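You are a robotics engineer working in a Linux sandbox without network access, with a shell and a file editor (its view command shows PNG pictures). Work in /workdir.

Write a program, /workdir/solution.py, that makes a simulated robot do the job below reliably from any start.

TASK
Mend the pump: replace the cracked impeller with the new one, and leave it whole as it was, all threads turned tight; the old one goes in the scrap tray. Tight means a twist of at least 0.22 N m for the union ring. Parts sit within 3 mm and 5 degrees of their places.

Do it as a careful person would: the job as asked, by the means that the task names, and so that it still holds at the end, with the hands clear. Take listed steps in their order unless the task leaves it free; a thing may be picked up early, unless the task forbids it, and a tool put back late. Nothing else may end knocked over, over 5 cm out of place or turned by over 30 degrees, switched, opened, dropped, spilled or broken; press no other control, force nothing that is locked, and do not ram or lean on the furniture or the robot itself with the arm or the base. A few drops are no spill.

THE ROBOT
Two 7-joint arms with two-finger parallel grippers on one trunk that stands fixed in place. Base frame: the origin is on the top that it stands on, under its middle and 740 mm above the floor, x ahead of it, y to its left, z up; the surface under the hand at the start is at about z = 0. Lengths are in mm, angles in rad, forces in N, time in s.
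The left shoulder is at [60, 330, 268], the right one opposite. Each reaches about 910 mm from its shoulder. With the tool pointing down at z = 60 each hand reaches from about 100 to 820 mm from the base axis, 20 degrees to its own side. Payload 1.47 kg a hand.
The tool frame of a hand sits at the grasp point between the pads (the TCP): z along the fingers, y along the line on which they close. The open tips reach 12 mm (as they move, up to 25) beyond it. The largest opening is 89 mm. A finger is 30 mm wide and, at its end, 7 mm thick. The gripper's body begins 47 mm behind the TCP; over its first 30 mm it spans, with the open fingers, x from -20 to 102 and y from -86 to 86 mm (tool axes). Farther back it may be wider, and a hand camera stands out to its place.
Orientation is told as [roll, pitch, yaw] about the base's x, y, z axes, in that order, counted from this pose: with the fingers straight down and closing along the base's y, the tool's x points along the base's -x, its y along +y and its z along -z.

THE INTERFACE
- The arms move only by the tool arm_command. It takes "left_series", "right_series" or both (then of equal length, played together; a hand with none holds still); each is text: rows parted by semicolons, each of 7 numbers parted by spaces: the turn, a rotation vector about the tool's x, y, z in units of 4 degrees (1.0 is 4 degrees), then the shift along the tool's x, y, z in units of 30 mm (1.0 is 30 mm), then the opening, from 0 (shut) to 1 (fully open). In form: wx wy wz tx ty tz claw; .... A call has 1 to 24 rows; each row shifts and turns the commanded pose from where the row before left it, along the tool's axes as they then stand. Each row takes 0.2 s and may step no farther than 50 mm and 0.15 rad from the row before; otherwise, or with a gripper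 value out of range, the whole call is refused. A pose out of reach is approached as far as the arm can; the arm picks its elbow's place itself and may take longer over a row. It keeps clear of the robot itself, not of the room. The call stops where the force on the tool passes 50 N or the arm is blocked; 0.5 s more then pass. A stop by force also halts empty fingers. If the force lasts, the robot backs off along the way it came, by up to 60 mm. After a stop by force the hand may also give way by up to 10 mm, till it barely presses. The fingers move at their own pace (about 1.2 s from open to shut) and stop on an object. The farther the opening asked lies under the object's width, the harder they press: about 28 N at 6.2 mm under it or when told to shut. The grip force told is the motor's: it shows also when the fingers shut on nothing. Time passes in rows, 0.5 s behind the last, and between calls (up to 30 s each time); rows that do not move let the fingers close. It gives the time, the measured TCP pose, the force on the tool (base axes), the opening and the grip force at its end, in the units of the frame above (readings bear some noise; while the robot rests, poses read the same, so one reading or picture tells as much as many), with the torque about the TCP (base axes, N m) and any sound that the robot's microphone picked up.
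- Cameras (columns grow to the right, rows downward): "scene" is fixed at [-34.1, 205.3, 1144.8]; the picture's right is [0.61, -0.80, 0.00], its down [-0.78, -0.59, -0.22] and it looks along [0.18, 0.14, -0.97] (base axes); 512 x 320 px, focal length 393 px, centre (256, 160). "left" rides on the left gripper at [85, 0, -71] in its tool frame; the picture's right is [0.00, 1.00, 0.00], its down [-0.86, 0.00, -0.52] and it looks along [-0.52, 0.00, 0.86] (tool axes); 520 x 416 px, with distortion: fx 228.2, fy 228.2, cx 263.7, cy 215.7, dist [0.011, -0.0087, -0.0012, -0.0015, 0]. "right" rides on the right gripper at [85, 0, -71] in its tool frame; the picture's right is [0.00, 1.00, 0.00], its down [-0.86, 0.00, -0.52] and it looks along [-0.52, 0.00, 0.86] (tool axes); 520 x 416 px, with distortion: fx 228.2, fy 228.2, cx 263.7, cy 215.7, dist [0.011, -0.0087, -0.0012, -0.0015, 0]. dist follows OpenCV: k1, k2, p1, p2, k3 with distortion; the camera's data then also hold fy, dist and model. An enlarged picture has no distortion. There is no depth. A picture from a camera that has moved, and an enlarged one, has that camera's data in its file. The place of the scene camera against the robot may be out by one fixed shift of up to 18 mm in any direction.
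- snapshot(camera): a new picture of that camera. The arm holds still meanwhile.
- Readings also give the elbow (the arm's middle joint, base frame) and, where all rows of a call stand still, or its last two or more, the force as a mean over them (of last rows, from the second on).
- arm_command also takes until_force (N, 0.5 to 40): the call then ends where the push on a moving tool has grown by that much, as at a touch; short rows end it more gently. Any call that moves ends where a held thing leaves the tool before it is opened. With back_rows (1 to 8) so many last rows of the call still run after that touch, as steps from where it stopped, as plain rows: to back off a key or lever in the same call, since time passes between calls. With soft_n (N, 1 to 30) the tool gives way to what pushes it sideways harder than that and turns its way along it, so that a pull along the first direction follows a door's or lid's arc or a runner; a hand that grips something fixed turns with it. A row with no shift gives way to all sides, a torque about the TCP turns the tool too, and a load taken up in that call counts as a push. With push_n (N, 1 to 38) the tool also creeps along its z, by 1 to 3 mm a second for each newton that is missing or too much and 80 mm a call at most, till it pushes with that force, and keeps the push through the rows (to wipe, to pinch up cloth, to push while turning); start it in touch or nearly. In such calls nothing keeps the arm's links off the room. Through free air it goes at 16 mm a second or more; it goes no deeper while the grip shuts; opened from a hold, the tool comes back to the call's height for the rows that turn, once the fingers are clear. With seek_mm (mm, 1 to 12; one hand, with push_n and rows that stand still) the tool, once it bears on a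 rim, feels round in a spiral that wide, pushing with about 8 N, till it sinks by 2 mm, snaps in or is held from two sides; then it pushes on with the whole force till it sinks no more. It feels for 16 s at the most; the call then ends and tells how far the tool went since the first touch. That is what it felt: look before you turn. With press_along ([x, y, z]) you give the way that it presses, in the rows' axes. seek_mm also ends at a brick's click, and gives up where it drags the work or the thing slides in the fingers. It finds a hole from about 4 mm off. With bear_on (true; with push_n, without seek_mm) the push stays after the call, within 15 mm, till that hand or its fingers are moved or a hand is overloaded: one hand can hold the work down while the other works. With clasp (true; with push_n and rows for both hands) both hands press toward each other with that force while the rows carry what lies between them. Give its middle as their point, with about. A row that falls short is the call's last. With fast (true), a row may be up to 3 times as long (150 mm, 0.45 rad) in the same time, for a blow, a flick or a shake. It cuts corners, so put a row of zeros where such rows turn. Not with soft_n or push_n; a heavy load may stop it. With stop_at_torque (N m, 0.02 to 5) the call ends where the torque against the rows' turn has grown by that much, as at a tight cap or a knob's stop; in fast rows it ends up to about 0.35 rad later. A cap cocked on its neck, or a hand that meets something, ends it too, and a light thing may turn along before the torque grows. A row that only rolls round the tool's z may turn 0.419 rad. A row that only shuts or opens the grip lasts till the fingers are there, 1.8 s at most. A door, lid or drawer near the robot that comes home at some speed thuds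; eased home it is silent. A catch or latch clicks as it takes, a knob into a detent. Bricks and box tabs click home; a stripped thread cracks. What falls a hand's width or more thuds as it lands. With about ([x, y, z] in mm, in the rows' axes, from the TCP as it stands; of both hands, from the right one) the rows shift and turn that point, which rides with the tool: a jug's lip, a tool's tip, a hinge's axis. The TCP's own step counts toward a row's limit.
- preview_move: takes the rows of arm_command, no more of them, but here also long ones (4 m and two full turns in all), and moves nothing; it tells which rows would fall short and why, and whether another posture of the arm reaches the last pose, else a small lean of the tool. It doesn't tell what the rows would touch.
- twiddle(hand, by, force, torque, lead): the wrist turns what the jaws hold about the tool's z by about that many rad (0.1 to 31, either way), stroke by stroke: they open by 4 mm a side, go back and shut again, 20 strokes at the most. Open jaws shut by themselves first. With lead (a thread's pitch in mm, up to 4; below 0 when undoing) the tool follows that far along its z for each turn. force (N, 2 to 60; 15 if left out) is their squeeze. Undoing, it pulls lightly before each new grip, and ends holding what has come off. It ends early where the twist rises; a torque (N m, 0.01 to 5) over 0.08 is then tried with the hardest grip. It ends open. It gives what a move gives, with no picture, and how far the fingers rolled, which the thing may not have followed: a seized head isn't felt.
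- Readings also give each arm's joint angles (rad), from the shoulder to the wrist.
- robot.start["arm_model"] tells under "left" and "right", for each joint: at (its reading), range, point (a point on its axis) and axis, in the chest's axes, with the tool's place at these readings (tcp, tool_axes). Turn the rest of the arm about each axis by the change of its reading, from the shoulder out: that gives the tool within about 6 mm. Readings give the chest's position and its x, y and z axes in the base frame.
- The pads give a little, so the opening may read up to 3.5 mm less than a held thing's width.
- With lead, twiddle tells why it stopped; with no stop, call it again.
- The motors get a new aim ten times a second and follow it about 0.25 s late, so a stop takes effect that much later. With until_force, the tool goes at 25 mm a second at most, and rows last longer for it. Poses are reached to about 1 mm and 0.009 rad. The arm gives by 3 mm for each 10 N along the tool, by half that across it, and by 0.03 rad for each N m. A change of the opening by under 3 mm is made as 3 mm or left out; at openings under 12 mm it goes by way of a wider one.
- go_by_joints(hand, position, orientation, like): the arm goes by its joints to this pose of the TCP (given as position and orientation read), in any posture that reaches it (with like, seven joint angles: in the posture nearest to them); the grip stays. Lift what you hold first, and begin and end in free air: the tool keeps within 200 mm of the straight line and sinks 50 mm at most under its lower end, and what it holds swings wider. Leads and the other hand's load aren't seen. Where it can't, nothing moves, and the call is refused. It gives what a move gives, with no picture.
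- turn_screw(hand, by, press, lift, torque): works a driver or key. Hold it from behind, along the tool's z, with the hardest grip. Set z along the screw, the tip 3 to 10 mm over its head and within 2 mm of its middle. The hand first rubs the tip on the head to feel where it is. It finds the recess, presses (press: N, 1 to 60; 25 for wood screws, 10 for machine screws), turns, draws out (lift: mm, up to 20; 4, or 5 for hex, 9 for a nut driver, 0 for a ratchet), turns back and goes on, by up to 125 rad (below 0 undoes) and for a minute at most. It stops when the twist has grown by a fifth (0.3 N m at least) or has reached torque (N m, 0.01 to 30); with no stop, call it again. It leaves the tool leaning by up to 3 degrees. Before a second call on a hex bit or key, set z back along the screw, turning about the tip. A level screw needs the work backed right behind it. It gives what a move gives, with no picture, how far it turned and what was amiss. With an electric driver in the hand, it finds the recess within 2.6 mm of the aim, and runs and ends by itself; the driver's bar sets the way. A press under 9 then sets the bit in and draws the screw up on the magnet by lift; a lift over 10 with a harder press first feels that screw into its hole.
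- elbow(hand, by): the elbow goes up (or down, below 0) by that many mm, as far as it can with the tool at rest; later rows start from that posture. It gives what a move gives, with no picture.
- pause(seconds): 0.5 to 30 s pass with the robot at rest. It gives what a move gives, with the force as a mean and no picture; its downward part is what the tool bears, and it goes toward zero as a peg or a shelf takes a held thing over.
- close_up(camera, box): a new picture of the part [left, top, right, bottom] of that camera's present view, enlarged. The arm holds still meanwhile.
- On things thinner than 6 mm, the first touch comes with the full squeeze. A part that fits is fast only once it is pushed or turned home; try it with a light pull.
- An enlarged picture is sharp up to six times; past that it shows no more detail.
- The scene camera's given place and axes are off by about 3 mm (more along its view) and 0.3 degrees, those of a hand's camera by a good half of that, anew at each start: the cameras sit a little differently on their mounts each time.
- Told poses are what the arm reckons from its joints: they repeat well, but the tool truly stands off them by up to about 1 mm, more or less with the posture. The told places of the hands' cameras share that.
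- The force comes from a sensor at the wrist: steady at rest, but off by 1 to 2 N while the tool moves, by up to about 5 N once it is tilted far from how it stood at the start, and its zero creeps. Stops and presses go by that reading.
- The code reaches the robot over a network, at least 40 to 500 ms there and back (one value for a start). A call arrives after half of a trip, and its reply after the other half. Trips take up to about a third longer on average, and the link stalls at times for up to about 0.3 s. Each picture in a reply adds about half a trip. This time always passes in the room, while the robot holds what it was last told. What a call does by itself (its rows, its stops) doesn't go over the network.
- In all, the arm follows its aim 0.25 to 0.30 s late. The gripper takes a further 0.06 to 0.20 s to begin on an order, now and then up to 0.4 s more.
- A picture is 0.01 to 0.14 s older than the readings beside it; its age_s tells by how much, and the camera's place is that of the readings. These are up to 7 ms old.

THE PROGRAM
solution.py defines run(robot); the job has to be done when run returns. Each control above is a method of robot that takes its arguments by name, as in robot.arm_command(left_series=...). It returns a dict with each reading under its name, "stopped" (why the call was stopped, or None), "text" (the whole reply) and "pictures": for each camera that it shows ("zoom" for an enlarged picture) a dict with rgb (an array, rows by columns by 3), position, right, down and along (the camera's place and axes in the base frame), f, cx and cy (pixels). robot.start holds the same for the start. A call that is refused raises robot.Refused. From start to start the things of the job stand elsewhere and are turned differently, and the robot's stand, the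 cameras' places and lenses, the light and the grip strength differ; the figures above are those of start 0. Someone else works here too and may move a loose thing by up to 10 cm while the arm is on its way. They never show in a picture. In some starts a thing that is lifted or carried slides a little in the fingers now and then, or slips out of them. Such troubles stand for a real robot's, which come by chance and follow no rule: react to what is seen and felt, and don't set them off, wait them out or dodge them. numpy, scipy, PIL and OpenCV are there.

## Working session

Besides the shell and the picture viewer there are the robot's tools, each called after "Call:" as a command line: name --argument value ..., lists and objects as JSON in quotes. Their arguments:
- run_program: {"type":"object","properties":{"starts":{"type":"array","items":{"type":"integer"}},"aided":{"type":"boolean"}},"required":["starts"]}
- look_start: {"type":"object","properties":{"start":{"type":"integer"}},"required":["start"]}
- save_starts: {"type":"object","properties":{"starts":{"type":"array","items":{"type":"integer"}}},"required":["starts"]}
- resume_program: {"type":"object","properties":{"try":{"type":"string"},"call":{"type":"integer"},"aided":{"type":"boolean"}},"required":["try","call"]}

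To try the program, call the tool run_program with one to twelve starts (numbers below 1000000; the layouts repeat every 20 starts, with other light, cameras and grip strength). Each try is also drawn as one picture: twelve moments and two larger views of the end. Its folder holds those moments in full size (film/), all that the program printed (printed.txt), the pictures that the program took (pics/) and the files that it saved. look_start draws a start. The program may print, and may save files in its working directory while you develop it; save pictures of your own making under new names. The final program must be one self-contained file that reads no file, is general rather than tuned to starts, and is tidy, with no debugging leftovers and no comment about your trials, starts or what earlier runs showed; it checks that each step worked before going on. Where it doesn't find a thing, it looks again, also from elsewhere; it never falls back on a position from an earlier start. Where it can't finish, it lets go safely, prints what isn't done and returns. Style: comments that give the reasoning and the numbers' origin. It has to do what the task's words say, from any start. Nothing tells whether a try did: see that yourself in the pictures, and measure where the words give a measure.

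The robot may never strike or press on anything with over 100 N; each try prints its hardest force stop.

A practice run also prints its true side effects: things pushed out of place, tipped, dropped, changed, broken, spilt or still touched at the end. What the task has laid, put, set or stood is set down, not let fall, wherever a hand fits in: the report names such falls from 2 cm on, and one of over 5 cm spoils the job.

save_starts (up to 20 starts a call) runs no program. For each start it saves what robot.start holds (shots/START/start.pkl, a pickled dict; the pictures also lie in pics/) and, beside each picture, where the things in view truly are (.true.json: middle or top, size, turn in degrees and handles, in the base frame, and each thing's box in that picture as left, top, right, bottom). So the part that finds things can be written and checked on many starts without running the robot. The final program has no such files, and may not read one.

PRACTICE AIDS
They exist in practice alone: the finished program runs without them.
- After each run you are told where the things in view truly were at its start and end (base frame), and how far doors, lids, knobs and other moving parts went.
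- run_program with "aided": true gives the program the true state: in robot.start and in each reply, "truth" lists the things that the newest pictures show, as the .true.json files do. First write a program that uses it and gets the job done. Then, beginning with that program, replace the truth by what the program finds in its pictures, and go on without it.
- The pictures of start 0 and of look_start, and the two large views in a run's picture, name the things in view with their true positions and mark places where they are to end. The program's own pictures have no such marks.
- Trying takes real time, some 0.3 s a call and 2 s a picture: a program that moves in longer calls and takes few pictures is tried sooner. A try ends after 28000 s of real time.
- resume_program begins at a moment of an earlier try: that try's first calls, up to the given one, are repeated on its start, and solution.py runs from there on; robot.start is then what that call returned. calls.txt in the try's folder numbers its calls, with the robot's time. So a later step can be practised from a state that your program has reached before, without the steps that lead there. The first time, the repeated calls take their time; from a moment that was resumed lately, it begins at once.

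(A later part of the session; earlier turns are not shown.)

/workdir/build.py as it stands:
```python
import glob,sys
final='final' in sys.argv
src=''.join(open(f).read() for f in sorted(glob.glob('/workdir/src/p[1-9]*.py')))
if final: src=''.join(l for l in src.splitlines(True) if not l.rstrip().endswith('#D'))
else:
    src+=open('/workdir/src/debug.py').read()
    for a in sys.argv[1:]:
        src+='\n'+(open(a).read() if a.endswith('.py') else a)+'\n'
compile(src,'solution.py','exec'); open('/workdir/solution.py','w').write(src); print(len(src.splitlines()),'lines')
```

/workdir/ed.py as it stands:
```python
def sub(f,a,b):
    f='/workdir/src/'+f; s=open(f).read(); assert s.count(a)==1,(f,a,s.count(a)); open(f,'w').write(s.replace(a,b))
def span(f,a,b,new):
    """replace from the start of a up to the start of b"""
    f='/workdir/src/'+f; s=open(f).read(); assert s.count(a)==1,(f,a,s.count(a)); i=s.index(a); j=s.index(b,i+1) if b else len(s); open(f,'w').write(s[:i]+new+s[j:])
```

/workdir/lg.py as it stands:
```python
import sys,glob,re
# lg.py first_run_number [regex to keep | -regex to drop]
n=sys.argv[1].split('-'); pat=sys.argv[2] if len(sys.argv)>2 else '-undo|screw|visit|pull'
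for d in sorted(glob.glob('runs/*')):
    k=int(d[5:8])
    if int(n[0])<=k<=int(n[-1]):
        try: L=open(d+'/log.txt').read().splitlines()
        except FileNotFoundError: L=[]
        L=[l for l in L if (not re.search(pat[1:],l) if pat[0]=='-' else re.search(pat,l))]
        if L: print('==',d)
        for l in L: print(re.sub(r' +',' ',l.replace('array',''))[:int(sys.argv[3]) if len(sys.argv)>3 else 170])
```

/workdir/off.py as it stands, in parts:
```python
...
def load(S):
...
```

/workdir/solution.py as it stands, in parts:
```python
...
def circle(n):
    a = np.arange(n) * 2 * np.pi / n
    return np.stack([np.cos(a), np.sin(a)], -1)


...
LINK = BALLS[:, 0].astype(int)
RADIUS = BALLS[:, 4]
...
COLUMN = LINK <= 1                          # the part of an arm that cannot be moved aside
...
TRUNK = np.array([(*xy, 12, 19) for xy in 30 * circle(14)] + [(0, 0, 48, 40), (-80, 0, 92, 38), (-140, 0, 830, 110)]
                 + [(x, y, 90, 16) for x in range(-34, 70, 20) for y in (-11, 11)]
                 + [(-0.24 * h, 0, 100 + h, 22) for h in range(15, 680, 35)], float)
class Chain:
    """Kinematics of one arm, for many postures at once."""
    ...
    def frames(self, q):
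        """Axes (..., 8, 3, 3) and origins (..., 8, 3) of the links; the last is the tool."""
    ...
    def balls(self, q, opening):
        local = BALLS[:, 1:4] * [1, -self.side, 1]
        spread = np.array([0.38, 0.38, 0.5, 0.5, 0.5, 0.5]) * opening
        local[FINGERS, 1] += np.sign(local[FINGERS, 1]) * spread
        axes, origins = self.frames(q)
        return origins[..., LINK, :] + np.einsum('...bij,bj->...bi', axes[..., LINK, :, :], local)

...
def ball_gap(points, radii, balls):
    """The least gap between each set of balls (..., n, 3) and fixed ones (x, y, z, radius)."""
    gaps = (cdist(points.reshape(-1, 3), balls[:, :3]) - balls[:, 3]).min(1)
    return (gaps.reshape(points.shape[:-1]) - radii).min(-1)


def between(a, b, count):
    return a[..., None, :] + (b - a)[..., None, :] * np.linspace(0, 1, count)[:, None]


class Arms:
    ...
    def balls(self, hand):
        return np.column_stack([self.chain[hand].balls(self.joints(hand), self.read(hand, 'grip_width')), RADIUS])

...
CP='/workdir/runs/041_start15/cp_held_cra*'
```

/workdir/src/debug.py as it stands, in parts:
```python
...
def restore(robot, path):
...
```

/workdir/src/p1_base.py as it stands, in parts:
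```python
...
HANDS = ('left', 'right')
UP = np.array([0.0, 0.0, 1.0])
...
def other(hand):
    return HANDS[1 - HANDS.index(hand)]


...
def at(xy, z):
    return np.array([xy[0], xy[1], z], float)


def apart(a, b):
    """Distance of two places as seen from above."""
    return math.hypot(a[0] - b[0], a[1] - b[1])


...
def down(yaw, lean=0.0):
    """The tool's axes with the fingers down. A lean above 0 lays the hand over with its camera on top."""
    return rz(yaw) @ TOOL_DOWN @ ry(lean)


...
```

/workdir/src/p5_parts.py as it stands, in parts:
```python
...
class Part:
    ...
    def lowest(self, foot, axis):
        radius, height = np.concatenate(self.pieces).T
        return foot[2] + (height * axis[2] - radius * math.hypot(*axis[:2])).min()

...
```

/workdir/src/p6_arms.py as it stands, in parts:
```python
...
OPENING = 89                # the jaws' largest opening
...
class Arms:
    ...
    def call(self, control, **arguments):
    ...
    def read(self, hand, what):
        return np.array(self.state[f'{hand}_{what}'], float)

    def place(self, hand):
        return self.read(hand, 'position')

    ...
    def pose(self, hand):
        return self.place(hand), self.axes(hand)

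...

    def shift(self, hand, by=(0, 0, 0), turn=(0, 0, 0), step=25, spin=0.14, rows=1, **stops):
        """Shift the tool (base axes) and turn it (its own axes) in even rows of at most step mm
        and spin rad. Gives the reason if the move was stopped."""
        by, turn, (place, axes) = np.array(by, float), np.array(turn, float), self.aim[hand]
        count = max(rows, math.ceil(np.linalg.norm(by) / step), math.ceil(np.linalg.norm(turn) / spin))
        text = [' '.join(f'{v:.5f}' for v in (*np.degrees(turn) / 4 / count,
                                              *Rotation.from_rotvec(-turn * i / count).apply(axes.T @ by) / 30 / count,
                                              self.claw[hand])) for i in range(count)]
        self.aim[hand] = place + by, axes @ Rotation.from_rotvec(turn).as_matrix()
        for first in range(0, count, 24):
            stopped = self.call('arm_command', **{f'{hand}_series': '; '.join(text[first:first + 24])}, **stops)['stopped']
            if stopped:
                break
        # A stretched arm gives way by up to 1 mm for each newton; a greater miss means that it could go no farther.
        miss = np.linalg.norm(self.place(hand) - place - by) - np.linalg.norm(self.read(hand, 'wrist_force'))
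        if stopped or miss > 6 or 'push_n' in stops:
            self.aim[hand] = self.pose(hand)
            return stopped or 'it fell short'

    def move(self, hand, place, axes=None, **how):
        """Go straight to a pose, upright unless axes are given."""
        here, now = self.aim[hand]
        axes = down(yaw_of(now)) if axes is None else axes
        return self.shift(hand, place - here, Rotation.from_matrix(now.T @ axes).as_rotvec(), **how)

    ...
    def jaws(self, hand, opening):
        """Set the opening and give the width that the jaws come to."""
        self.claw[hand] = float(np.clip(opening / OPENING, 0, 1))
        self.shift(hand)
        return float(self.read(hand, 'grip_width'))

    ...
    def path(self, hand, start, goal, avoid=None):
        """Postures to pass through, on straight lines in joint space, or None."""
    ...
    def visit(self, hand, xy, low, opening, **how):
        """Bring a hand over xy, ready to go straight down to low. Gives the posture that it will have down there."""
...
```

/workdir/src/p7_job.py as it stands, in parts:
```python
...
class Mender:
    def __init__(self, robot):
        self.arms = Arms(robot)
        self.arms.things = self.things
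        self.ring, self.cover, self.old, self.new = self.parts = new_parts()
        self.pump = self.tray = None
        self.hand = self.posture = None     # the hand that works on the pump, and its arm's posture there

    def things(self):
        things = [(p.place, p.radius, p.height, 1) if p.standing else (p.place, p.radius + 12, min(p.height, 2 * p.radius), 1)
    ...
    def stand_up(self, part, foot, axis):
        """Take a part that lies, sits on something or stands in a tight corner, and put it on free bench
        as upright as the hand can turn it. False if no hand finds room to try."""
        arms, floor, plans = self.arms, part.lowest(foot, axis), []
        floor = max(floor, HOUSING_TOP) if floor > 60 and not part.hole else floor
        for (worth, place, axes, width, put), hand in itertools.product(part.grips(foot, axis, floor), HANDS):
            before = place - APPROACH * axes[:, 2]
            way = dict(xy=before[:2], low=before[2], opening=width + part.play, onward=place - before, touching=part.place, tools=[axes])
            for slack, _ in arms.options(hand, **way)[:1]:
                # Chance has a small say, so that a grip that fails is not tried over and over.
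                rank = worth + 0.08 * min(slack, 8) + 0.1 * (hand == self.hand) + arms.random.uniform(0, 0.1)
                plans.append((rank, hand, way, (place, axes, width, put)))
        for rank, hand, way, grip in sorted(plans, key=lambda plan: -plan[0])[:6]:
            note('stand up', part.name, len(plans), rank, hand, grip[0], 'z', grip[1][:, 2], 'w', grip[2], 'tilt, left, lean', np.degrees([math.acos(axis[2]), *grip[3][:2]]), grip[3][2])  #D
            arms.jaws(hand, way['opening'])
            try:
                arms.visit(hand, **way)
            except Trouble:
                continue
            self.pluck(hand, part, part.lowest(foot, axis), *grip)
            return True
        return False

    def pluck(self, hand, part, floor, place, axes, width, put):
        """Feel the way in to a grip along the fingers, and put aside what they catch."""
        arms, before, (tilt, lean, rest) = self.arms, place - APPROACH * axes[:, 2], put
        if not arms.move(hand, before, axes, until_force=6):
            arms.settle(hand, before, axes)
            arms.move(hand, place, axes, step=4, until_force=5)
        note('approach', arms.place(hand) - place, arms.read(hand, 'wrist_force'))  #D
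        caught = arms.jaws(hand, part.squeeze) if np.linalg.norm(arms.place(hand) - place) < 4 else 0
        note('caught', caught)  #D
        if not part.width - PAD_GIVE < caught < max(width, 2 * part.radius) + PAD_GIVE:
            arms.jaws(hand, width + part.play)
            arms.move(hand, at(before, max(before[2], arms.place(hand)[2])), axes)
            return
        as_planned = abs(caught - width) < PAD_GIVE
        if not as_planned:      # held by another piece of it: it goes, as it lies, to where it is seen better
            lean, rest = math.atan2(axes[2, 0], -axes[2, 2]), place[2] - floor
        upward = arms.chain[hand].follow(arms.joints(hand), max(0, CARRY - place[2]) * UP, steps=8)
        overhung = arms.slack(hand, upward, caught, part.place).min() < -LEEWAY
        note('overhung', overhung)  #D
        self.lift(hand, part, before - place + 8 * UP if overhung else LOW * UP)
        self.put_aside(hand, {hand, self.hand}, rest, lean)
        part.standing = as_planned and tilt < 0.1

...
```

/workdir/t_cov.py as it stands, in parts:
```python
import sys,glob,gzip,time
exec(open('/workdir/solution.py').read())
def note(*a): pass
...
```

```bash
cd /workdir && grep -E "^[lr] " runs/044_start15/printed.txt | sed 's/  */ /g; s/\. / /g; s/\.\]/]/g; s/\[ /[/g' | awk '{print}' | sort -t'k' -k2 -n | cut -c1-100 | grep -E "^r"; grep -E "^l " runs/044_start15/printed.txt | grep -E "8, 8|, 8\]|1, 1" | sed 's/  */ /g' | cut -c1-110
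```

```text
r -0.58 [59 -39 31] [-0.42 0.27 -0.87] x [-0.7 0.5 0.5] 51 trunk -2 min -12 [5, 5]
r 0.48 [31 -61 38] [0.58 0.1 -0.81] x [-0.1 -1 -0.2] 14 trunk -2 min -12 [5, 5]
r 0.5 [36 -65 34] [0.4 0.78 -0.48] x [-0.1 0.6 0.8] 14 trunk -2 min -12 [6, 6]
r 0.79 [36 -62 37] [0.38 0.15 -0.91] x [-0.2 -1 -0.2] 14 trunk -2 min -12 [1, 1]
r 0.58 [38 -69 28] [0.31 0.81 -0.5 ] x [0.2 0.5 0.9] 14 trunk -1 min -11 [3, 3]
r -0.58 [59 -39 31] [-0.42 0.27 -0.87] x [0.7 -0.5 -0.5] 51 trunk 0 min -10 [7, 7]
r -0.66 [59 -35 30] [-0.7 0.11 -0.71] x [-0.7 0.1 0.7] 51 trunk 0 min -10 [5, 5]
r 0.33 [35 -66 36] [0.42 0.6 -0.68] x [-0 0.8 0.7] 14 trunk 0 min -10 [6, 6]
r 0.33 [35 -66 36] [0.42 0.6 -0.68] x [0 -0.8 -0.7] 14 trunk 0 min -10 [1, 1]
r 0.43 [35 -65 37] [0.41 0.39 -0.82] x [-0.1 -0.9 -0.5] 14 trunk 0 min -10 [1, 1]
r -0.66 [60 -35 30] [-0.7 0.11 -0.71] x [0.7 -0.1 -0.7] 51 trunk 1 min -11 [5, 5]
r -0.73 [62 -36 27] [-0.86 0.14 -0.5 ] x [-0.5 0.1 0.9] 51 trunk 1 min -9 [5, 5]
r -0.79 [63 -36 23] [-0.95 0.15 -0.26] x [-0.3 0 1 ] 51 trunk 1 min -9 [7, 7]
r 0.58 [38 -69 31] [0.25 0.66 -0.71] x [-0.3 -0.7 -0.7] 14 trunk 1 min -10 [3, 3]
r 0.58 [38 -69 31] [0.25 0.66 -0.71] x [0.3 0.7 0.7] 14 trunk 1 min -9 [3, 3]
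r 0.77 [38 -68 33] [0.18 0.47 -0.87] x [-0.3 -0.8 -0.5] 14 trunk 1 min -9 [9, 9]
r 0.77 [38 -68 33] [0.18 0.47 -0.87] x [0.3 0.8 0.5] 14 trunk 1 min -9 [3, 3]
r 0.78 [40 -64 38] [0.09 0.24 -0.97] x [0.3 0.9 0.3] 14 trunk 2 min -8 [1, 1]
r 0.82 [40 -64 38] [0.09 0.24 -0.97] x [-0.3 -0.9 -0.3] 14 trunk 2 min -8 [1, 1]
r 0.09 [46 -61 38] [-0.3 0.13 -0.94] x [0.4 0.9 -0 ] 14 trunk 3 min -7 [1, 1]
r 0.81 [46 -61 38] [-0.3 0.13 -0.94] x [-0.4 -0.9 0 ] 14 trunk 3 min -7 [1, 1]
r 0.75 [44 -65 37] [-0.18 0.36 -0.91] x [0.5 0.8 0.2] 14 trunk 6 min -4 [1, 1]
r 0.79 [44 -65 37] [-0.18 0.36 -0.91] x [-0.5 -0.8 -0.2] 14 trunk 6 min -4 [1, 1]
r 0.03 [50 -63 37] [-0.5 0.24 -0.83] x [0.5 0.9 -0 ] 14 trunk 7 min -3 [1, 1]
r 0.75 [50 -63 37] [-0.5 0.24 -0.83] x [-0.5 -0.9 0 ] 14 trunk 7 min -3 [1, 1]
r -0.45 [60 -37 30] [-0.66 0.25 -0.71] x [-0.7 0.3 0.7] 51 trunk 8 min -2 [5, 5]
r 0.43 [43 -68 37] [-0.05 0.56 -0.82] x [-0.5 -0.7 -0.5] 14 trunk 8 min -5 [3, 3]
r 0.43 [43 -68 37] [-0.05 0.56 -0.82] x [0.5 0.7 0.5] 14 trunk 8 min -5 [4, 4]
r -0.45 [61 -38 30] [-0.66 0.25 -0.71] x [0.7 -0.3 -0.7] 51 trunk 9 min -11 [7, 7]
r -0.52 [63 -39 27] [-0.81 0.31 -0.5 ] x [-0.5 0.2 0.9] 51 trunk 10 min -3 [7, 7]
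r -0.66 [61 -40 30] [-0.59 0.39 -0.71] x [-0.6 0.4 0.7] 51 trunk 17 min -2 [7, 7]
r -0.66 [62 -41 30] [-0.59 0.39 -0.71] x [0.6 -0.4 -0.7] 51 trunk 18 min -11 [7, 7]
r -0.73 [63 -42 27] [-0.73 0.47 -0.5 ] x [-0.4 0.3 0.9] 51 trunk 18 min -4 [7, 7]
l -0.79 [ 63. -36. 23.] [-0.95 0.15 -0.26] x [-0.3 0. 1. ] 51 trunk 1 min -9 [8, 8]
```

```bash
cd /workdir && cat > src/x_prev.py <<'EOF'
def run(robot):
    m = restore(robot, CP); a = m.arms
    a.held = dict.fromkeys(HANDS); a.state = robot.start; a.aim = {h: a.pose(h) for h in HANDS}
    a.claw = {h: min(1.0, a.read(h, 'grip_width') / OPENING) for h in HANDS}
    import re
    h = 'right'; data = []
    a.visit(h, np.array([130., -40]), 205, 30)
    def row(p0, p1, op):
        return ' '.join(f'{v:.4f}' for v in (*np.degrees(Rotation.from_matrix(p0[1].T @ p1[1]).as_rotvec()) / 4, *p0[1].T @ (p1[0] - p0[0]) / 30, op / OPENING))
    for ang in (-0.8, -1.5):
      way = np.array([np.cos(ang), np.sin(ang)])
      for yawoff, lean, roll in ((0, 0, 0), (0, 0.8, 0), (0, 1.3, 0), (np.pi / 2, 0, 0), (np.pi / 2, 0, 0.35), (np.pi / 2, 0, 0.6)):
        axes = Rotation.from_rotvec((lean + roll) * np.cross(UP, at(way, 0))).as_matrix() @ down(np.float64(ang + np.pi + yawoff))
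        try: a.visit(h, 150 * way, 205, 30, tools=[axes])
        except Trouble: print('no', ang, yawoff, lean, roll); continue
        res = []
        for actual, asked in ((2, 2), (2, 70), (34, 34), (70, 70)):
            a.jaws(h, actual)
            poses = [a.pose(h)] + [(at(r * way, 32), axes) for r in range(140, 50, -4)]
            r = robot.preview_move(right_series='; '.join(row(p, q, asked) for p, q in zip(poses, poses[1:])))
            g = re.search(r'\(row (\d+): ([^;]*); short by ([\d.]+)', r['text'])
            res.append(g and (140 - 4 * (int(g[1]) - 1) + float(g[3]), g[2][-8:]))
        print(ang, round(yawoff, 1), lean, roll, res)
EOF
python build.py src/x_prev.py "CP='/workdir/runs/041_start15/cp_held_cra*'"
```

```text
1696 lines
```

Call:
resume_program --try "041_start15" --call 146

```text
start 15: the program ran to its end; ended at 325 s after 91 calls; force stops 0; side effects: hb impeller old was dropped, not set down; picture: runs/045_start15/film.png
truly, at the start (base frame, mm): new impeller middle [186.0, -143.0, 24.0], turned -148.0 degrees; pump cover middle [113.0, -170.0, 133.0], turned 135.0 degrees; union ring middle [113.0, -170.0, 111.0], turned 135.0 degrees; scrap top [640.0, -293.0, 4.0], turned 134.0 degrees
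truly, at the end (base frame, mm): new impeller middle [231.0, -159.0, 16.0], turned -121.0 degrees; pump cover middle [316.0, -121.0, 27.0], turned 125.0 degrees; union ring middle [196.0, 0.0, 9.0], turned -84.0 degrees; cracked impeller middle [51.0, -35.0, 16.0], turned -20.0 degrees; scrap top [640.0, -293.0, 4.0], turned 134.0 degrees; leaflet middle [-233.0, -216.0, 133.0], turned 124.0 degrees
-0.8 0 0 0 [(72.0, "t's body"), (72.0, "t's body"), (72.0, "t's body"), (72.0, "t's body")]
-0.8 0 0.8 0 [(80.0, "t's body"), (80.0, "t's body"), (78.0, "t's body"), (66.0, "t's body")]
-0.8 0 1.3 0 [(82.0, "t's body"), (82.0, "t's body"), (79.0, "t's body"), (63.0, "t's body")]
-0.8 1.6 0 0 [(87.0, "t's body"), (87.0, "t's body"), (101.0, "t's body"), (114.0, "t's body")]
-0.8 1.6 0 0.35 [(72.0, "t's body"), (72.0, "t's body"), (88.0, "t's body"), (104.0, "t's body")]
-0.8 1.6 0 0.6 [(75.0, "t's body"), (75.0, "t's body"), (90.0, "t's body"), (99.0, "t's body")]
-1.5 0 0 0 [(74.0, "t's body"), (74.0, "t's body"), (74.0, "t's body"), (74.0, "t's body")]
no -1.5 0 0.8 0
no -1.5 0 1.3 0
-1.5 1.6 0 0 [(87.0, "t's body"), (87.0, "t's body"), (101.0, "t's body"), (114.0, "t's body")]
-1.5 1.6 0 0.35 [(270.0, 'houlder)'), (270.0, 'houlder)'), (270.0, 'houlder)'), (270.0, 'houlder)')]
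no -1.5 1.5707963267948966 0 0.6
```

```bash
cd /workdir && cat > /tmp/e3.py <<'EOF'
import sys; sys.path.insert(0,'/workdir')
from ed import *
span('p6_arms.py', "    def shift(self, hand, by=(0, 0, 0)", "        self.aim[hand] = place + by, axes", '''    def row(self, hand, turn, by):
        return ' '.join(f'{v:.5f}' for v in (*np.degrees(turn) / 4, *by / 30, self.claw[hand]))

    def barred(self, hand, place, axes):
        """Whether the robot's own guard keeps the hand, opened as it is now, from a pose in any posture."""
        here, now = self.aim[hand]
        row = self.row(hand, Rotation.from_matrix(now.T @ axes).as_rotvec(), now.T @ (place - here))
        return 'no clear posture' in self.call('preview_move', **{f'{hand}_series': row})['text']

    def shift(self, hand, by=(0, 0, 0), turn=(0, 0, 0), step=25, spin=0.14, rows=1, **stops):
        """Shift the tool (base axes) and turn it (its own axes) in even rows of at most step mm
        and spin rad. Gives the reason if the move was stopped."""
        by, turn, (place, axes) = np.array(by, float), np.array(turn, float), self.aim[hand]
        count = max(rows, math.ceil(np.linalg.norm(by) / step), math.ceil(np.linalg.norm(turn) / spin))
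        text = [self.row(hand, turn / count, Rotation.from_rotvec(-turn * i / count).apply(axes.T @ by) / count) for i in range(count)]
''')
span('p7_job.py', "                # Chance has a small say", "    def pluck(self", '''                tried = sum(np.linalg.norm(place - p) < 12 and abs(axes[:, 2] - z).max() < 0.3 for p, z in self.in_vain)
                rank = worth + 0.08 * min(slack, 8) + 0.1 * (hand == self.hand) - tried
                plans.append((rank, hand, way, (place, axes, width, put)))
        for rank, hand, way, grip in sorted(plans, key=lambda plan: -plan[0])[:60]:
            note('stand up', part.name, len(plans), rank, hand, grip[0], 'z', grip[1][:, 2], 'w', grip[2], 'tilt, left, lean', np.degrees([math.acos(axis[2]), *grip[3][:2]]), grip[3][2])  #D
            if self.line_up(hand, way, *grip[:2]):
                self.pluck(hand, part, part.lowest(foot, axis), *grip)
                return True
        return False

    def line_up(self, hand, way, place, axes):
        """Bring a hand over the start of its way to a grip. False if it cannot get there, or could not go on."""
        arms = self.arms
        arms.jaws(hand, way['opening'])
        # As long as the other hand is the nearer one, it may be all that bars the grip.
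        if apart(arms.place(hand), place) < apart(arms.place(other(hand)), place) and arms.barred(hand, place, axes):
            return False
        try:
            arms.visit(hand, **way)
        except Trouble:
            return False
        return not arms.barred(hand, place, axes)

''')
sub('p7_job.py', """            arms.jaws(hand, width + part.play)
            arms.move(hand, at(before""", """            self.in_vain.append((place, axes[:, 2]))
            arms.jaws(hand, width + part.play)
            arms.move(hand, at(before""")
sub('p7_job.py', """and its arm's posture there
""", """and its arm's posture there
        self.in_vain = []                   # place and direction of each grip that has caught nothing
""")
EOF
python /tmp/e3.py && python build.py src/x_lost3.py "CP='/workdir/runs/041_start15/cp_held_cra*'; FIRST=3"
```

```text
1708 lines
```

Call:
resume_program --try "041_start15" --call 146 --aided true

```text
start 15: the program ran to its end; ended at 1083 s after 514 calls; force stops 0; side effects: none; picture: runs/046_start15/film.png
truly, at the start (base frame, mm): new impeller middle [186.0, -143.0, 24.0], turned -148.0 degrees; pump cover middle [113.0, -170.0, 133.0], turned 135.0 degrees; union ring middle [113.0, -170.0, 111.0], turned 135.0 degrees; scrap top [640.0, -293.0, 4.0], turned 134.0 degrees
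truly, at the end (base frame, mm): pump cover middle [113.0, -170.0, 133.0], turned 124.0 degrees; union ring middle [113.0, -170.0, 111.0], turned 137.0 degrees; cracked impeller middle [635.0, -290.0, 28.0], turned -154.0 degrees; scrap top [640.0, -293.0, 4.0], turned 134.0 degrees; leaflet middle [-233.0, -216.0, 133.0], turned 124.0 degrees
The new impeller has slipped out of the fingers.
done
calls 657 time 1082.5
```

```bash
cd /workdir && python lg.py 46 '-undo|screw|visit|pull|over |preview|ground|feel' 150
```

```text
== runs/046_start15
159 256 locate cracked impeller [ 50. -40. 20.] [ 59.19 -12.09 11.16] [-0.35 -0.91 0.24] low 0.00 ov 0.87 (([-0.16, 1.17]), 76) k01l
159 256 stand up cracked impeller 19 0.36 right [ 39.79 -62.63 37.69] z [ 0.09 0.24 -0.97] w 14 tilt, left, lean [76. 1. 62.] 58.91
161 277 stand up cracked impeller 19 0.35 right [ 45.95 -60.03 37.13] z [-0.3 0.13 -0.94] w 14 tilt, left, lean [76. 0. 76.] 54.32
163 278 stand up cracked impeller 19 0.32 right [ 39.79 -62.63 37.69] z [ 0.09 0.24 -0.97] w 14 tilt, left, lean [ 76. 9. -52.] 61.99
165 279 stand up cracked impeller 19 0.31 right [ 49.35 -61.82 36.32] z [-0.5 0.24 -0.83] w 14 tilt, left, lean [76. 0. 76.] 54.56
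167 280 stand up cracked impeller 19 0.24 left [ 43.76 -64.35 36.95] z [-0.18 0.36 -0.91] w 14 tilt, left, lean [76. 1. 60.] 59.35
168 282 make way right [ 2.53 -0.86 0.23 2.2 -0.38 1.38 2.44] 57.96 125.15 3
172 291 travel ended None [-1.21 0.36 -0.83 -0.11 1.25 0.62 -0.77]
172 291 ease left 12
177 298 stand up cracked impeller 19 0.21 left [ 49.35 -61.82 36.32] z [-0.5 0.24 -0.83] w 14 tilt, left, lean [76. 0. 76.] 54.56
179 300 stand up cracked impeller 19 0.20 left [ 43.76 -64.35 36.95] z [-0.18 0.36 -0.91] w 14 tilt, left, lean [ 76. 9. -52.] 61.99
181 301 stand up cracked impeller 19 -0.11 right [ 34.61 -64.29 37.52] z [ 0.41 0.39 -0.82] w 14 tilt, left, lean [76. 0. 46.] 62.21
182 302 make way left [ 0.04 0.22 0.73 1.61 0.12 1.49 -0.49] 105.66 227.65 2
187 312 stand up cracked impeller 19 -0.14 right [ 49.35 -61.82 36.32] z [-0.5 0.24 -0.83] w 14 tilt, left, lean [76. 74. -2.] 40.56
189 314 stand up cracked impeller 19 -0.30 left [ 49.35 -61.82 36.32] z [-0.5 0.24 -0.83] w 14 tilt, left, lean [76. 74. -2.] 40.56
190 316 make way right [ 2.58 -1.08 0.28 2.61 -0.3 1.09 -2.25] 61.12 172.58 2
194 322 stand up cracked impeller 19 -0.38 right [ 45.95 -60.03 37.13] z [-0.3 0.13 -0.94] w 14 tilt, left, lean [76. 74. -2.] 39.56
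195 323 make way left [ 1.38 -0.45 1.09 1.68 0.42 1.13 2.25] 112.52 248.81 None
195 323 make way left [ 1.48 -0.23 1.52 1.76 0.26 1.68 2.25] 86.36 260.62 None
195 323 make way left [ 0.38 -0.32 -0.05 2.05 0.6 1.45 2.25] 131.63 194.43 2
201 334 stand up cracked impeller 19 -0.68 right [ 59.66 -36.5 30.24] z [-0.66 0.25 -0.71] w 50.81 tilt, left, lean [76. 76. 45.] 30.24
203 336 stand up cracked impeller 19 -0.72 right [ 60.99 -37.01 30.24] z [-0.66 0.25 -0.71] w 50.81 tilt, left, lean [ 76. 76. -45.] 30.24
205 337 stand up cracked impeller 19 -1.01 right [ 61.13 -39.48 30.17] z [-0.59 0.39 -0.71] w 51.06 tilt, left, lean [76. 76. 45.] 30.17
211 348 approach [ 27.67 -17.42 43.63] [-0.5 -1.6 1.8]
211 348 caught 0
223 363 locate cracked impeller [ 50. -40. 20.] [ 59.14 -12.46 11.16] [-0.35 -0.91 0.24] low 0.00 ov 0.87 (([-0.24, 0.82]), 76) k02l
223 363 stand up cracked impeller 19 0.40 right [ 46.12 -60.51 38.08] z [-0.3 0.13 -0.94] w 14 tilt, left, lean [76. 0. 76.] 54.56
225 383 stand up cracked impeller 19 0.38 right [ 39.66 -62.96 37.69] z [ 0.09 0.24 -0.97] w 14 tilt, left, lean [76. 1. 62.] 58.91
227 384 stand up cracked impeller 19 0.34 right [ 39.66 -62.96 37.69] z [ 0.09 0.24 -0.97] w 14 tilt, left, lean [ 76. 9. -52.] 61.99
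229 385 stand up cracked impeller 19 0.33 right [ 49.21 -62.17 36.32] z [-0.5 0.24 -0.83] w 14 tilt, left, lean [76. 0. 76.] 54.56
231 386 stand up cracked impeller 19 0.23 left [ 49.21 -62.17 36.32] z [-0.5 0.24 -0.83] w 14 tilt, left, lean [76. 0. 76.] 54.56
232 388 make way right [ 2.08 -0.93 0.5 2.29 0.42 1.04 1.55] 41.40 131.19 3
233 392 travel ended None [ 0.83 0.43 0.18 -0.61 1.87 -1.53 -2.26]
233 392 make way right [ 2.22 -1.26 0.16 2.3 -0.12 1.72 1.55] 44.88 137.84 2
240 404 stand up cracked impeller 19 0.22 left [ 43.63 -64.69 36.95] z [-0.18 0.36 -0.91] w 14 tilt, left, lean [76. 1. 60.] 59.35
242 405 stand up cracked impeller 19 0.18 left [ 43.63 -64.69 36.95] z [-0.18 0.36 -0.91] w 14 tilt, left, lean [ 76. 9. -52.] 61.99
244 406 stand up cracked impeller 19 -0.09 right [ 34.47 -64.62 37.52] z [ 0.41 0.39 -0.82] w 14 tilt, left, lean [76. 0. 46.] 62.21
245 407 make way left [ 0.77 -0.21 0.04 1.67 0.2 1.47 -0.92] 111.54 234.49 2
250 417 stand up cracked impeller 19 -0.15 right [ 49.21 -62.17 36.32] z [-0.5 0.24 -0.83] w 14 tilt, left, lean [76. 74. -2.] 40.56
252 418 stand up cracked impeller 19 -0.28 left [ 49.21 -62.17 36.32] z [-0.5 0.24 -0.83] w 14 tilt, left, lean [76. 74. -2.] 40.56
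254 420 make way right [ 2.19 -0.9 0.22 2.5 -0.13 0.79 -2.26] 43.99 184.11 2
258 427 stand up cracked impeller 19 -0.31 right [ 46.12 -60.51 38.08] z [-0.3 0.13 -0.94] w 14 tilt, left, lean [76. 74. -2.] 40.56
259 428 make way left [ 1. -0.16 -0.58 1.69 0.29 1.61 2.2 ] 100.89 213.20 2
261 436 travel ended None [-0.45 0.5 -0.02 -0.5 -2.7 -1.94 2.65]
261 436 ease right 12
267 444 stand up cracked impeller 19 -1.68 right [ 59.58 -36.87 30.24] z [-0.66 0.25 -0.71] w 50.81 tilt, left, lean [76. 76. 45.] 30.24
269 446 stand up cracked impeller 19 -1.95 right [ 60.89 -37.38 30.24] z [-0.66 0.25 -0.71] w 50.81 tilt, left, lean [ 76. 76. -45.] 30.24
271 447 stand up cracked impeller 19 -2.03 right [ 58.61 -38.27 30.98] z [-0.42 0.27 -0.87] w 51.06 tilt, left, lean [ 76. 76. -30.] 30.98
280 463 approach [ 0.39 0.67 -1.08] [-0.1 -1.2 0.4]
281 465 caught 49.70
281 465 overhung True
293 486 set down cracked impeller [ 0.6 0.8 -0.88] [-0.1 -1. -0.7]
314 512 locate cracked impeller [ 375. -225. 20.] [ 405.52 -227.6 11.16] [-0.97 0.08 0.24] low 0.00 ov 0.87 (([0.31, 1.23]), 76) k03l
314 512 stand up cracked impeller 246 1.58 right [ 356.38 -223.71 37.96] z [ 0. 0. -1.] w 14 tilt, left, lean [76. 0. 76.] 54.32
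325 552 approach [ 0.22 -0.19 -0.26] [-0.3 -0.9 0. ]
326 554 caught 13.50
326 554 overhung False
338 572 set down cracked impeller [-0.4 0.5 0.18] [-1.2 -1.9 0.7]
345 581 measure cracked impeller [ 372.22 -221.88] 0.96 off (([0.22, 0.12]), 0) k07m
347 582 measure cracked impeller [ 371.92 -221.81] 0.95 off (([-0.08, 0.19]), 0) k08m
362 605 set down cracked impeller [ 0.55 0.75 -0.1 ] [-0.5 -0.5 0.4]
369 614 measure new impeller [ 171.38 -163.82] 0.32 off (([-59.62, -4.82]), 76) k09m
390 641 locate new impeller [ 240. -160. 20.] [ 208.65 -150.9 11.16] [ 0.91 -0.33 0.24] low 0.00 ov 0.90 (([-0.44, 0.21]), 76) k10l
390 641 stand up new impeller 182 1.58 right [ 255.03 -167.6 37.96] z [ 0. 0. -1.] w 14 tilt, left, lean [76. 0. 76.] 54.32
399 675 approach [-0.13 0.1 0.04] [ 0. -0.2 0.4]
400 677 caught 14.00
400 677 overhung False
413 698 set down new impeller [ 0.6 -0.3 0.08] [-0.6 -2. 1.1]
420 707 measure new impeller [ 372.71 -222.18] 0.95 off (([-0.29, -0.18]), 0) k14m
422 708 measure new impeller [ 372.58 -221.67] 0.95 off (([-0.42, 0.33]), 0) k15m
431 720 > arm_command ['stopped in row 1 (right hand): the held thing left the tool; the commanded pose is now the measured one']
431 720 LOST new impeller [ 270.9 -166.6]
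454 754 locate new impeller [290. -90. 20.] [ 272.61 -113.2 11.16] [0.63 0.74 0.24] low 0.00 ov 0.92 (([-0.28, 0.52]), 75) k16l
454 754 stand up new impeller 150 0.82 right [301.05 -72.4 37.13] z [ 0.24 -0.23 -0.94] w 14 tilt, left, lean [76. 0. 76.] 54.32
464 793 approach [-0.15 0.3 0.37] [-0.2 0.2 -0.2]
465 794 caught 14.00
465 794 overhung False
477 814 set down new impeller [-0.6 0.3 0.48] [-0.5 -2.2 1.3]
484 824 measure new impeller [ 371.93 -221.58] 0.95 off (([-0.07, 0.42]), 0) k20m
486 825 measure new impeller [ 371.69 -221.49] 0.95 off (([-0.31, 0.51]), 0) k21m
499 842 in hand (([ 0.53, -0.14, -0.4 ]), 0)
504 851 lower new impeller [ 0.05 0.25 13.9 ] [-0.2 -0.4 1.2]
515 863 pushed [7, 11, 15, 18, 20, 19, 19, 21, 25, 30] [ 0.45 0.05 -1.8 ] [-1.9 -7.5 37.9]
524 874 true new impeller ([113.0, -169.0, 102.0], 1, [78.0, 126.0])
530 883 sits new impeller 0.00
547 905 in hand (([-0.26, 0.58, 0.3 ]), 0)
564 932 measure union ring [195.65 -0.06] 0.96 off (([-0.35, -0.06]), 0) k23m
578 950 in hand (([ 0.65, -0.51, -0.9 ]), 0)
583 959 lower union ring [-0.25 0.15 -0.6 ] [0.1 0.2 0.1]
654 1076 sits union ring -0.20
```

```bash
cd /workdir && head -c 600 runs/046_start15/calls.txt; grep -c . runs/046_start15/calls.txt; cat > t_ast.py <<'EOF'
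import sys,glob,re,pickle,json
exec(open('/workdir/solution.py').read())
st=pickle.load(open(glob.glob('shots/*/start.pkl')[0],'rb')); ch={h:Chain(h,st) for h in HANDS}
n=0
for d in sorted(glob.glob('runs/0[34]*'))+sorted(glob.glob('runs/0[5-9]*')):
    if int(d[5:8])<int(sys.argv[1]): continue
    try: L=open(d+'/log.txt').read().splitlines(); T={int(l.split()[0]):l for l in open(d+'/trace.txt')}
    except FileNotFoundError: continue
    n+=sum(' go_ ' in l for l in T.values())
    Q=lambda l: np.array([float(x) for x in l.split(' q ')[1].split()[:7]])
    for l in L:
        if 'travel ended' in l:
            k=int(l.split()[0]); h='left' if T[k].split()[3]=='l' else 'right'
            diff=np.array([float(x) for x in l[l.rindex('[')+1:-1].split()]); got=Q(T[k]); q=got-diff
            prev=[Q(T[j]) for j in sorted(T) if j<k and T[j].split()[3]==h[0]]; oth=[Q(T[j]) for j in sorted(T) if j<k and T[j].split()[3]!=h[0]]
            def g(q):
                b=ch[h].balls(q,60); own=(np.linalg.norm(b[...,LINK>=5,None,:]-b[...,None,LINK<=2,:],axis=-1)-RADIUS[LINK>=5,None]-RADIUS[LINK<=2]).min()
                return [round(x) for x in (ball_gap(b[...,~COLUMN,:],RADIUS[~COLUMN],TRUNK).min(), ball_gap(b[...,~COLUMN,:],RADIUS[~COLUMN],np.column_stack([ch[other(h)].balls(oth[-1],89),RADIUS])).min() if oth else 999, own)]
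            print(d[5:],k,h[0],'stop' if 'None' not in l else '','from',prev[-1] if prev else None,'ask',q,'got',got,'trunk/arm/own',g(q),g(between(prev[-1],q,12)) if prev else None)
print(n,'go calls')
EOF
python t_ast.py 37 | sed 's/  */ /g; s/\[ /[/g'
```

```text
1 0.1 s snapshot
2 2.8 s go_by_joints
3 3.0 s snapshot
4 5.7 s go_by_joints
5 5.9 s snapshot
6 8.6 s go_by_joints
7 8.7 s snapshot
8 9.0 s snapshot
9 11.7 s go_by_joints
10 11.8 s snapshot
11 14.6 s go_by_joints
12 14.7 s snapshot
13 17.4 s go_by_joints
14 17.6 s snapshot
15 17.8 s snapshot
16 21.6 s go_by_joints
17 23.1 s go_by_joints
18 24.6 s go_by_joints
19 26.1 s go_by_joints
20 27.6 s go_by_joints
21 28.4 s arm_command
22 28.6 s close_up
23 29.7 s arm_command
24 29.9 s close_up
25 31.0 s go_by_joints
26 32.7 s arm_command
27 33.8 s arm_command
28 37.2 s arm_command
29 38.1 s arm_command
660
037_start44 396 l from [0.55 1.23 -1.92 2.4 0.58 2. 1.5 ] ask [0.74 2.02 -2.62 2.84 0.63 2.27 0.94] got [1.24 1.77 -2.62 2.9 0.56 1.97 1.38] trunk/arm/own [179, 328, 10] [179, 324, 10]
037_start44 399 l from [0.86 1.91 -2.63 2.88 0.75 2.22 -0.83] ask [0.74 2.01 -2.62 2.83 0.64 2.28 -2.2 ] got [1.32 1.72 -2.64 2.9 0.54 1.93 -1.7 ] trunk/arm/own [181, 327, 17] [170, 286, 17]
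037_start44 401 l from [0.81 1.61 -2.59 2.65 0.62 1.81 -1.66] ask [0.21 1.56 -2.54 2.4 0.73 1.77 -1.7 ] got [0.5 1.37 -2.52 2.43 0.56 1.57 -1.48] trunk/arm/own [193, 380, 152] [180, 293, 87]
037_start55 215 r from [2.24 -1.25 -1.2 2.12 -0.92 1.67 0.48] ask [2.24 -1.51 -0.8 2.71 -0.83 1.8 1.39] got [2.14 -1.42 -0.78 2.73 -0.78 1.71 1.31] trunk/arm/own [151, 307, 115] [151, 221, 115]
040_start53 160 l from [2.41 -0.93 -0.01 1.87 0.4 1.16 1.65] ask [2.4 -1.12 -0.72 2.24 -0.01 0.99 0.22] got [1.95 -0.83 -0.57 2.22 0.51 1.1 -0.18] trunk/arm/own [113, 269, 170] [20, 269, 170]
040_start53 284 l from [1.34 -1.24 -0.4 2.16 -0.39 1.26 0.11] ask [1.45 -1.32 0.39 2.23 0.01 1.59 1.41] got [1.89 -1.15 0.35 2.22 -0.27 1.65 1.76] trunk/arm/own [108, 120, 170] [108, 91, 170]
040_start53 372 r stop from [-2.16 -1.16 0.49 2.44 -0.28 2.18 2.4 ] ask [-2.42 -1.79 -0.08 2.42 -0.13 2.51 2.2 ] got [-0.12 -1.23 0.29 2.46 -0.04 2.04 0.24] trunk/arm/own [174, 227, 22] [174, 227, 20]
040_start53 523 l from [0.26 -1.2 0.15 1.43 1.26 2.1 -1.4 ] ask [-0.07 -1.62 0.64 1.82 1.32 2.48 -0.94] got [0.12 -1.45 0.81 1.84 1.18 2.26 -0.86] trunk/arm/own [4, 193, 209] [4, 193, 209]
040_start53 525 l from [0.13 -1.45 0.82 1.8 1.21 2.26 -0.8 ] ask [0.18 -1.66 0.71 1.8 1.28 2.34 -1.32] got [0.38 -1.45 0.91 1.82 1.1 2.09 -1.23] trunk/arm/own [111, 270, 211] [23, 208, 211]
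040_start53 527 l from [0.43 -1.48 0.89 1.89 1.07 2.1 -1.25] ask [0.34 -1.48 0.75 2. 1.05 2.25 -1.36] got [0.48 -1.35 0.82 2.02 0.97 2.1 -1.27] trunk/arm/own [30, 228, 191] [30, 228, 191]
040_start53 678 r stop from [-2.07 -1.06 0.49 2.47 -0.29 2.25 2.27] ask [-2.43 -1.79 -0.08 2.42 -0.13 2.51 2.2 ] got [-0.12 -1.21 0.25 2.46 0.06 2.04 -0.03] trunk/arm/own [176, 204, 22] [175, 198, 19]
040_start53 683 r stop from [-1.72 -1.21 0.12 2.2 -0.1 2.34 1.77] ask [-2.51 -1.79 -0.1 2.43 -0.16 2.5 2.62] got [-0.26 -1.34 0.16 2.44 0.07 2.1 0.23] trunk/arm/own [193, 349, 25] [58, 284, 25]
041_start15 87 l from [0.82 -0.64 0.42 1.63 0.05 1.67 2.21] ask [1. -1.21 0.49 1.6 0.12 1.8 1.86] got [2.03 -0.62 0.67 1.54 -0.66 2.06 2.63] trunk/arm/own [101, 346, 225] [17, 182, 223]
041_start22 150 l from [2.39 -0.86 0.36 1.84 0.26 1.9 2.33] ask [2.02 -1.35 0.54 1.84 0.25 1.84 2.34] got [-0.93 -0.63 -0.54 1.65 -0.92 2.69 -2.17] trunk/arm/own [283, 507, 208] [228, 507, 208]
041_start22 176 l from [1.51 -1.19 -0.03 2.61 -0.07 1.69 0.72] ask [2.14 -1.38 0.48 2.46 -0.05 1.68 0.78] got [2.42 -1.25 0.42 2.45 -0.2 1.72 1.02] trunk/arm/own [166, 443, 110] [117, 310, 73]
041_start28 169 r from [0.28 -0.4 1.01 2.3 0.42 1.16 0.53] ask [-0.21 0.02 1.61 2.33 0. 1.12 0.88] got [-0.18 -0.13 1.56 2.33 0.15 1.13 0.75] trunk/arm/own [20, 160, 131] [20, 148, 131]
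046_start15 172 l from [1.22 -0.88 0.63 1.52 -0.04 1.49 1.62] ask [0.85 -1.36 0.13 1.51 -0.05 1.54 0.59] got [-0.36 -1. -0.7 1.4 1.2 2.16 -0.18] trunk/arm/own [204, 431, 231] [12, 221, 230]
046_start15 233 r from [1.04 -0.7 0.5 2.64 0.34 1.16 1.55] ask [1.76 -1.27 0.01 2.19 0.19 0.47 2.3 ] got [2.59 -0.84 0.19 1.58 2.06 -1.06 0.04] trunk/arm/own [73, 415, 175] [23, 149, 104]
046_start15 261 r from [2.18 -0.9 0.23 2.49 -0.12 0.79 -2.27] ask [1.91 -1.33 -0.02 2.54 0.21 0.87 -1.27] got [1.46 -0.83 -0.04 2.04 -2.49 -1.07 1.38] trunk/arm/own [45, 345, 136] [7, 332, 136]
1899 go calls
```

```bash
cd /workdir && cat > t_ast2.py <<'EOF'
import sys,glob,re,pickle,json
exec(open('/workdir/solution.py').read())
st=pickle.load(open(glob.glob('shots/*/start.pkl')[0],'rb')); ch={h:Chain(h,st) for h in HANDS}
def feat(h,q):
    c=ch[h]; axes,origins=c.frames(q)
    piv=np.stack([axes[j+1,:,1 if j%2 else 2]*c.signs[j] for j in range(7)])
    J=np.concatenate([np.cross(piv,origins[7:]-origins[1:])/1000,piv],-1)
    n=np.linalg.svd(J.T)[2][-1]; ve=(c.frames(q+1e-4*n)[1][4]-origins[4])/1e-4
    return origins[4,2],abs(ve[2]),abs(q[1]),abs(n[1]),q[5]
P=[];N=[]
for d in sorted(glob.glob('runs/*')):
    if int(d[5:8])<15: continue
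    try: L=open(d+'/log.txt').read().splitlines(); T={int(l.split()[0]):l for l in open(d+'/trace.txt') if ' q ' in l}
    except FileNotFoundError: continue
    Q=lambda l: np.array([float(x) for x in l.split(' q ')[1].split()[:7]])
    bad={int(l.split()[0]):l for l in L if 'travel ended' in l and '[' in l}
    for k,t in T.items():
        if ' go_ ' not in t: continue
        h='left' if t.split()[3]=='l' else 'right'
        if k in bad:
            l=bad[k]; diff=np.array([float(x) for x in l[l.rindex('[')+1:-1].split()])
            if 'None' in l: P.append((*feat(h,Q(t)-diff),np.linalg.norm(diff),*feat(h,Q(t))[:4]))
        else: N.append(feat(h,Q(t)))
P=np.array(P);N=np.array(N); print(len(N)); print(P[np.argsort(P[:,5])])
im=np.full((500,1000,3),255,np.uint8)
for A,col,r in ((N,(0,0,0),1),(P,(0,0,255),3),(P[:,6:],(0,200,0),3)):
    for a in A:
        cv2.circle(im,(int(a[0]-100),int(490-1.6*a[1])),r,col,-1); cv2.circle(im,(500+int(a[2]*230),int(490-700*a[3])),r,col,-1)
cv2.imwrite('pics/m3.png',im)
EOF
python t_ast2.py
```

```text
3836
[[274.75 124.24   1.69   0.41   1.94   0.18 296.06 121.24   1.62   0.4 ]
 [322.41 147.4    1.51   0.5    1.8    0.19 349.02 141.4    1.42   0.48]
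 [319.51 147.55   1.52   0.5    1.8    0.19 349.02 141.39   1.42   0.48]
 [369.33 167.15   1.31   0.58   1.51   0.19 400.3  153.64   1.2    0.55]
 [259.43  58.51   1.77   0.2    1.92   0.2  271.17  61.84   1.73   0.21]
 [304.15 150.91   1.57   0.51   1.86   0.2  333.97 146.29   1.47   0.5 ]
 [386.56 158.61   1.25   0.59   1.63   0.2  418.36 147.5    1.13   0.57]
 [332.92 139.07   1.48   0.47   1.75   0.21 362.76 128.04   1.38   0.43]
 [330.02 103.58   1.51   0.37   2.19   0.24 355.25 107.59   1.42   0.39]
 [561.08   1.81   0.02   0.32   1.12   0.26 558.7   22.49   0.13   0.6 ]
 [338.87  85.51   1.49   0.3    2.14   0.27 361.67  85.64   1.41   0.3 ]
 [274.93 165.63   1.65   0.53   1.62   0.28 318.89 149.51   1.51   0.47]
 [332.92 117.25   1.48   0.44   2.25   0.28 367.22 126.48   1.35   0.49]
 [400.75  96.7    1.25   0.38   2.49   0.29 428.14  94.16   1.14   0.38]
 [477.66  91.83   0.86   0.48   1.35   0.3  504.28  81.25   0.71   0.49]
 [318.94  99.08   1.55   0.35   2.24   0.34 355.25 107.59   1.42   0.39]
 [316.69  75.46   1.57   0.26   2.22   0.37 345.49  79.16   1.47   0.27]
 [486.77  83.57   0.83   0.47   1.72   0.38 517.61  71.85   0.64   0.5 ]
 [313.76  75.16   1.58   0.26   2.23   0.39 342.62  79.17   1.48   0.27]
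 [295.75  89.91   1.62   0.35   2.48   0.41 339.34 114.44   1.45   0.45]
 [369.39  94.63   1.38   0.33   1.68   0.43 405.98  80.13   1.25   0.29]
 [313.12  79.91   1.58   0.28   2.24   0.43 350.34  85.89   1.45   0.3 ]
 [281.65  96.11   1.66   0.38   2.34   0.48 335.39 123.57   1.45   0.48]
 [299.19  90.97   1.62   0.33   2.34   0.48 347.   106.08   1.45   0.38]
 [314.54 110.2    1.56   0.39   1.77   0.49 368.36 110.48   1.37   0.39]
 [307.5   96.17   1.59   0.34   2.28   0.5  360.89 107.68   1.4    0.39]
 [307.24  79.16   1.6    0.28   2.27   0.63 361.45  87.52   1.41   0.31]
 [387.85  71.55   1.32   0.26   1.59   0.65 432.8   60.94   1.15   0.24]
 [298.62  76.34   1.63   0.27   2.3    0.7  358.62  87.73   1.42   0.31]
 [292.92  73.25   1.65   0.26   2.33   0.76 355.79  87.68   1.43   0.31]
 [181.87  83.8    2.02   0.3    2.27   0.78 254.74  99.49   1.77   0.33]
 [431.28  91.2    1.12   0.36   0.99   0.87 498.46  60.43   0.83   0.29]
 [184.71  84.11   2.01   0.3    2.28   0.9  270.07  96.83   1.72   0.31]
 [561.49   0.02   0.01   0.01   1.03   0.95 561.61   0.     0.01   0.  ]
 [561.43   0.02   0.01   0.01   1.03   1.12 561.61   0.     0.01   0.  ]
 [561.73   0.09   0.02   0.02   1.03   1.17 561.61   0.     0.01   0.  ]
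 [561.36   0.03   0.01   0.01   1.02   1.33 561.61   0.     0.01   0.  ]
 [414.87  68.71   1.21   0.29   1.8    1.65 530.48  48.81   0.62   0.34]
 [380.31  17.9    1.36   0.07   1.54   2.2  460.2   69.51   1.     0.35]
 [302.13  32.59   1.63   0.13   2.63   3.22 516.71  77.97   0.68   0.48]
 [405.05   0.54   1.27   0.     0.47   3.5  502.06  12.62   0.84   0.07]
 [388.95   4.9    1.33   0.02   0.87   4.33 504.55   0.48   0.83   0.  ]
 [376.21  87.63   1.35   0.34   1.84   5.73 531.38  35.94   0.63   0.24]]
```

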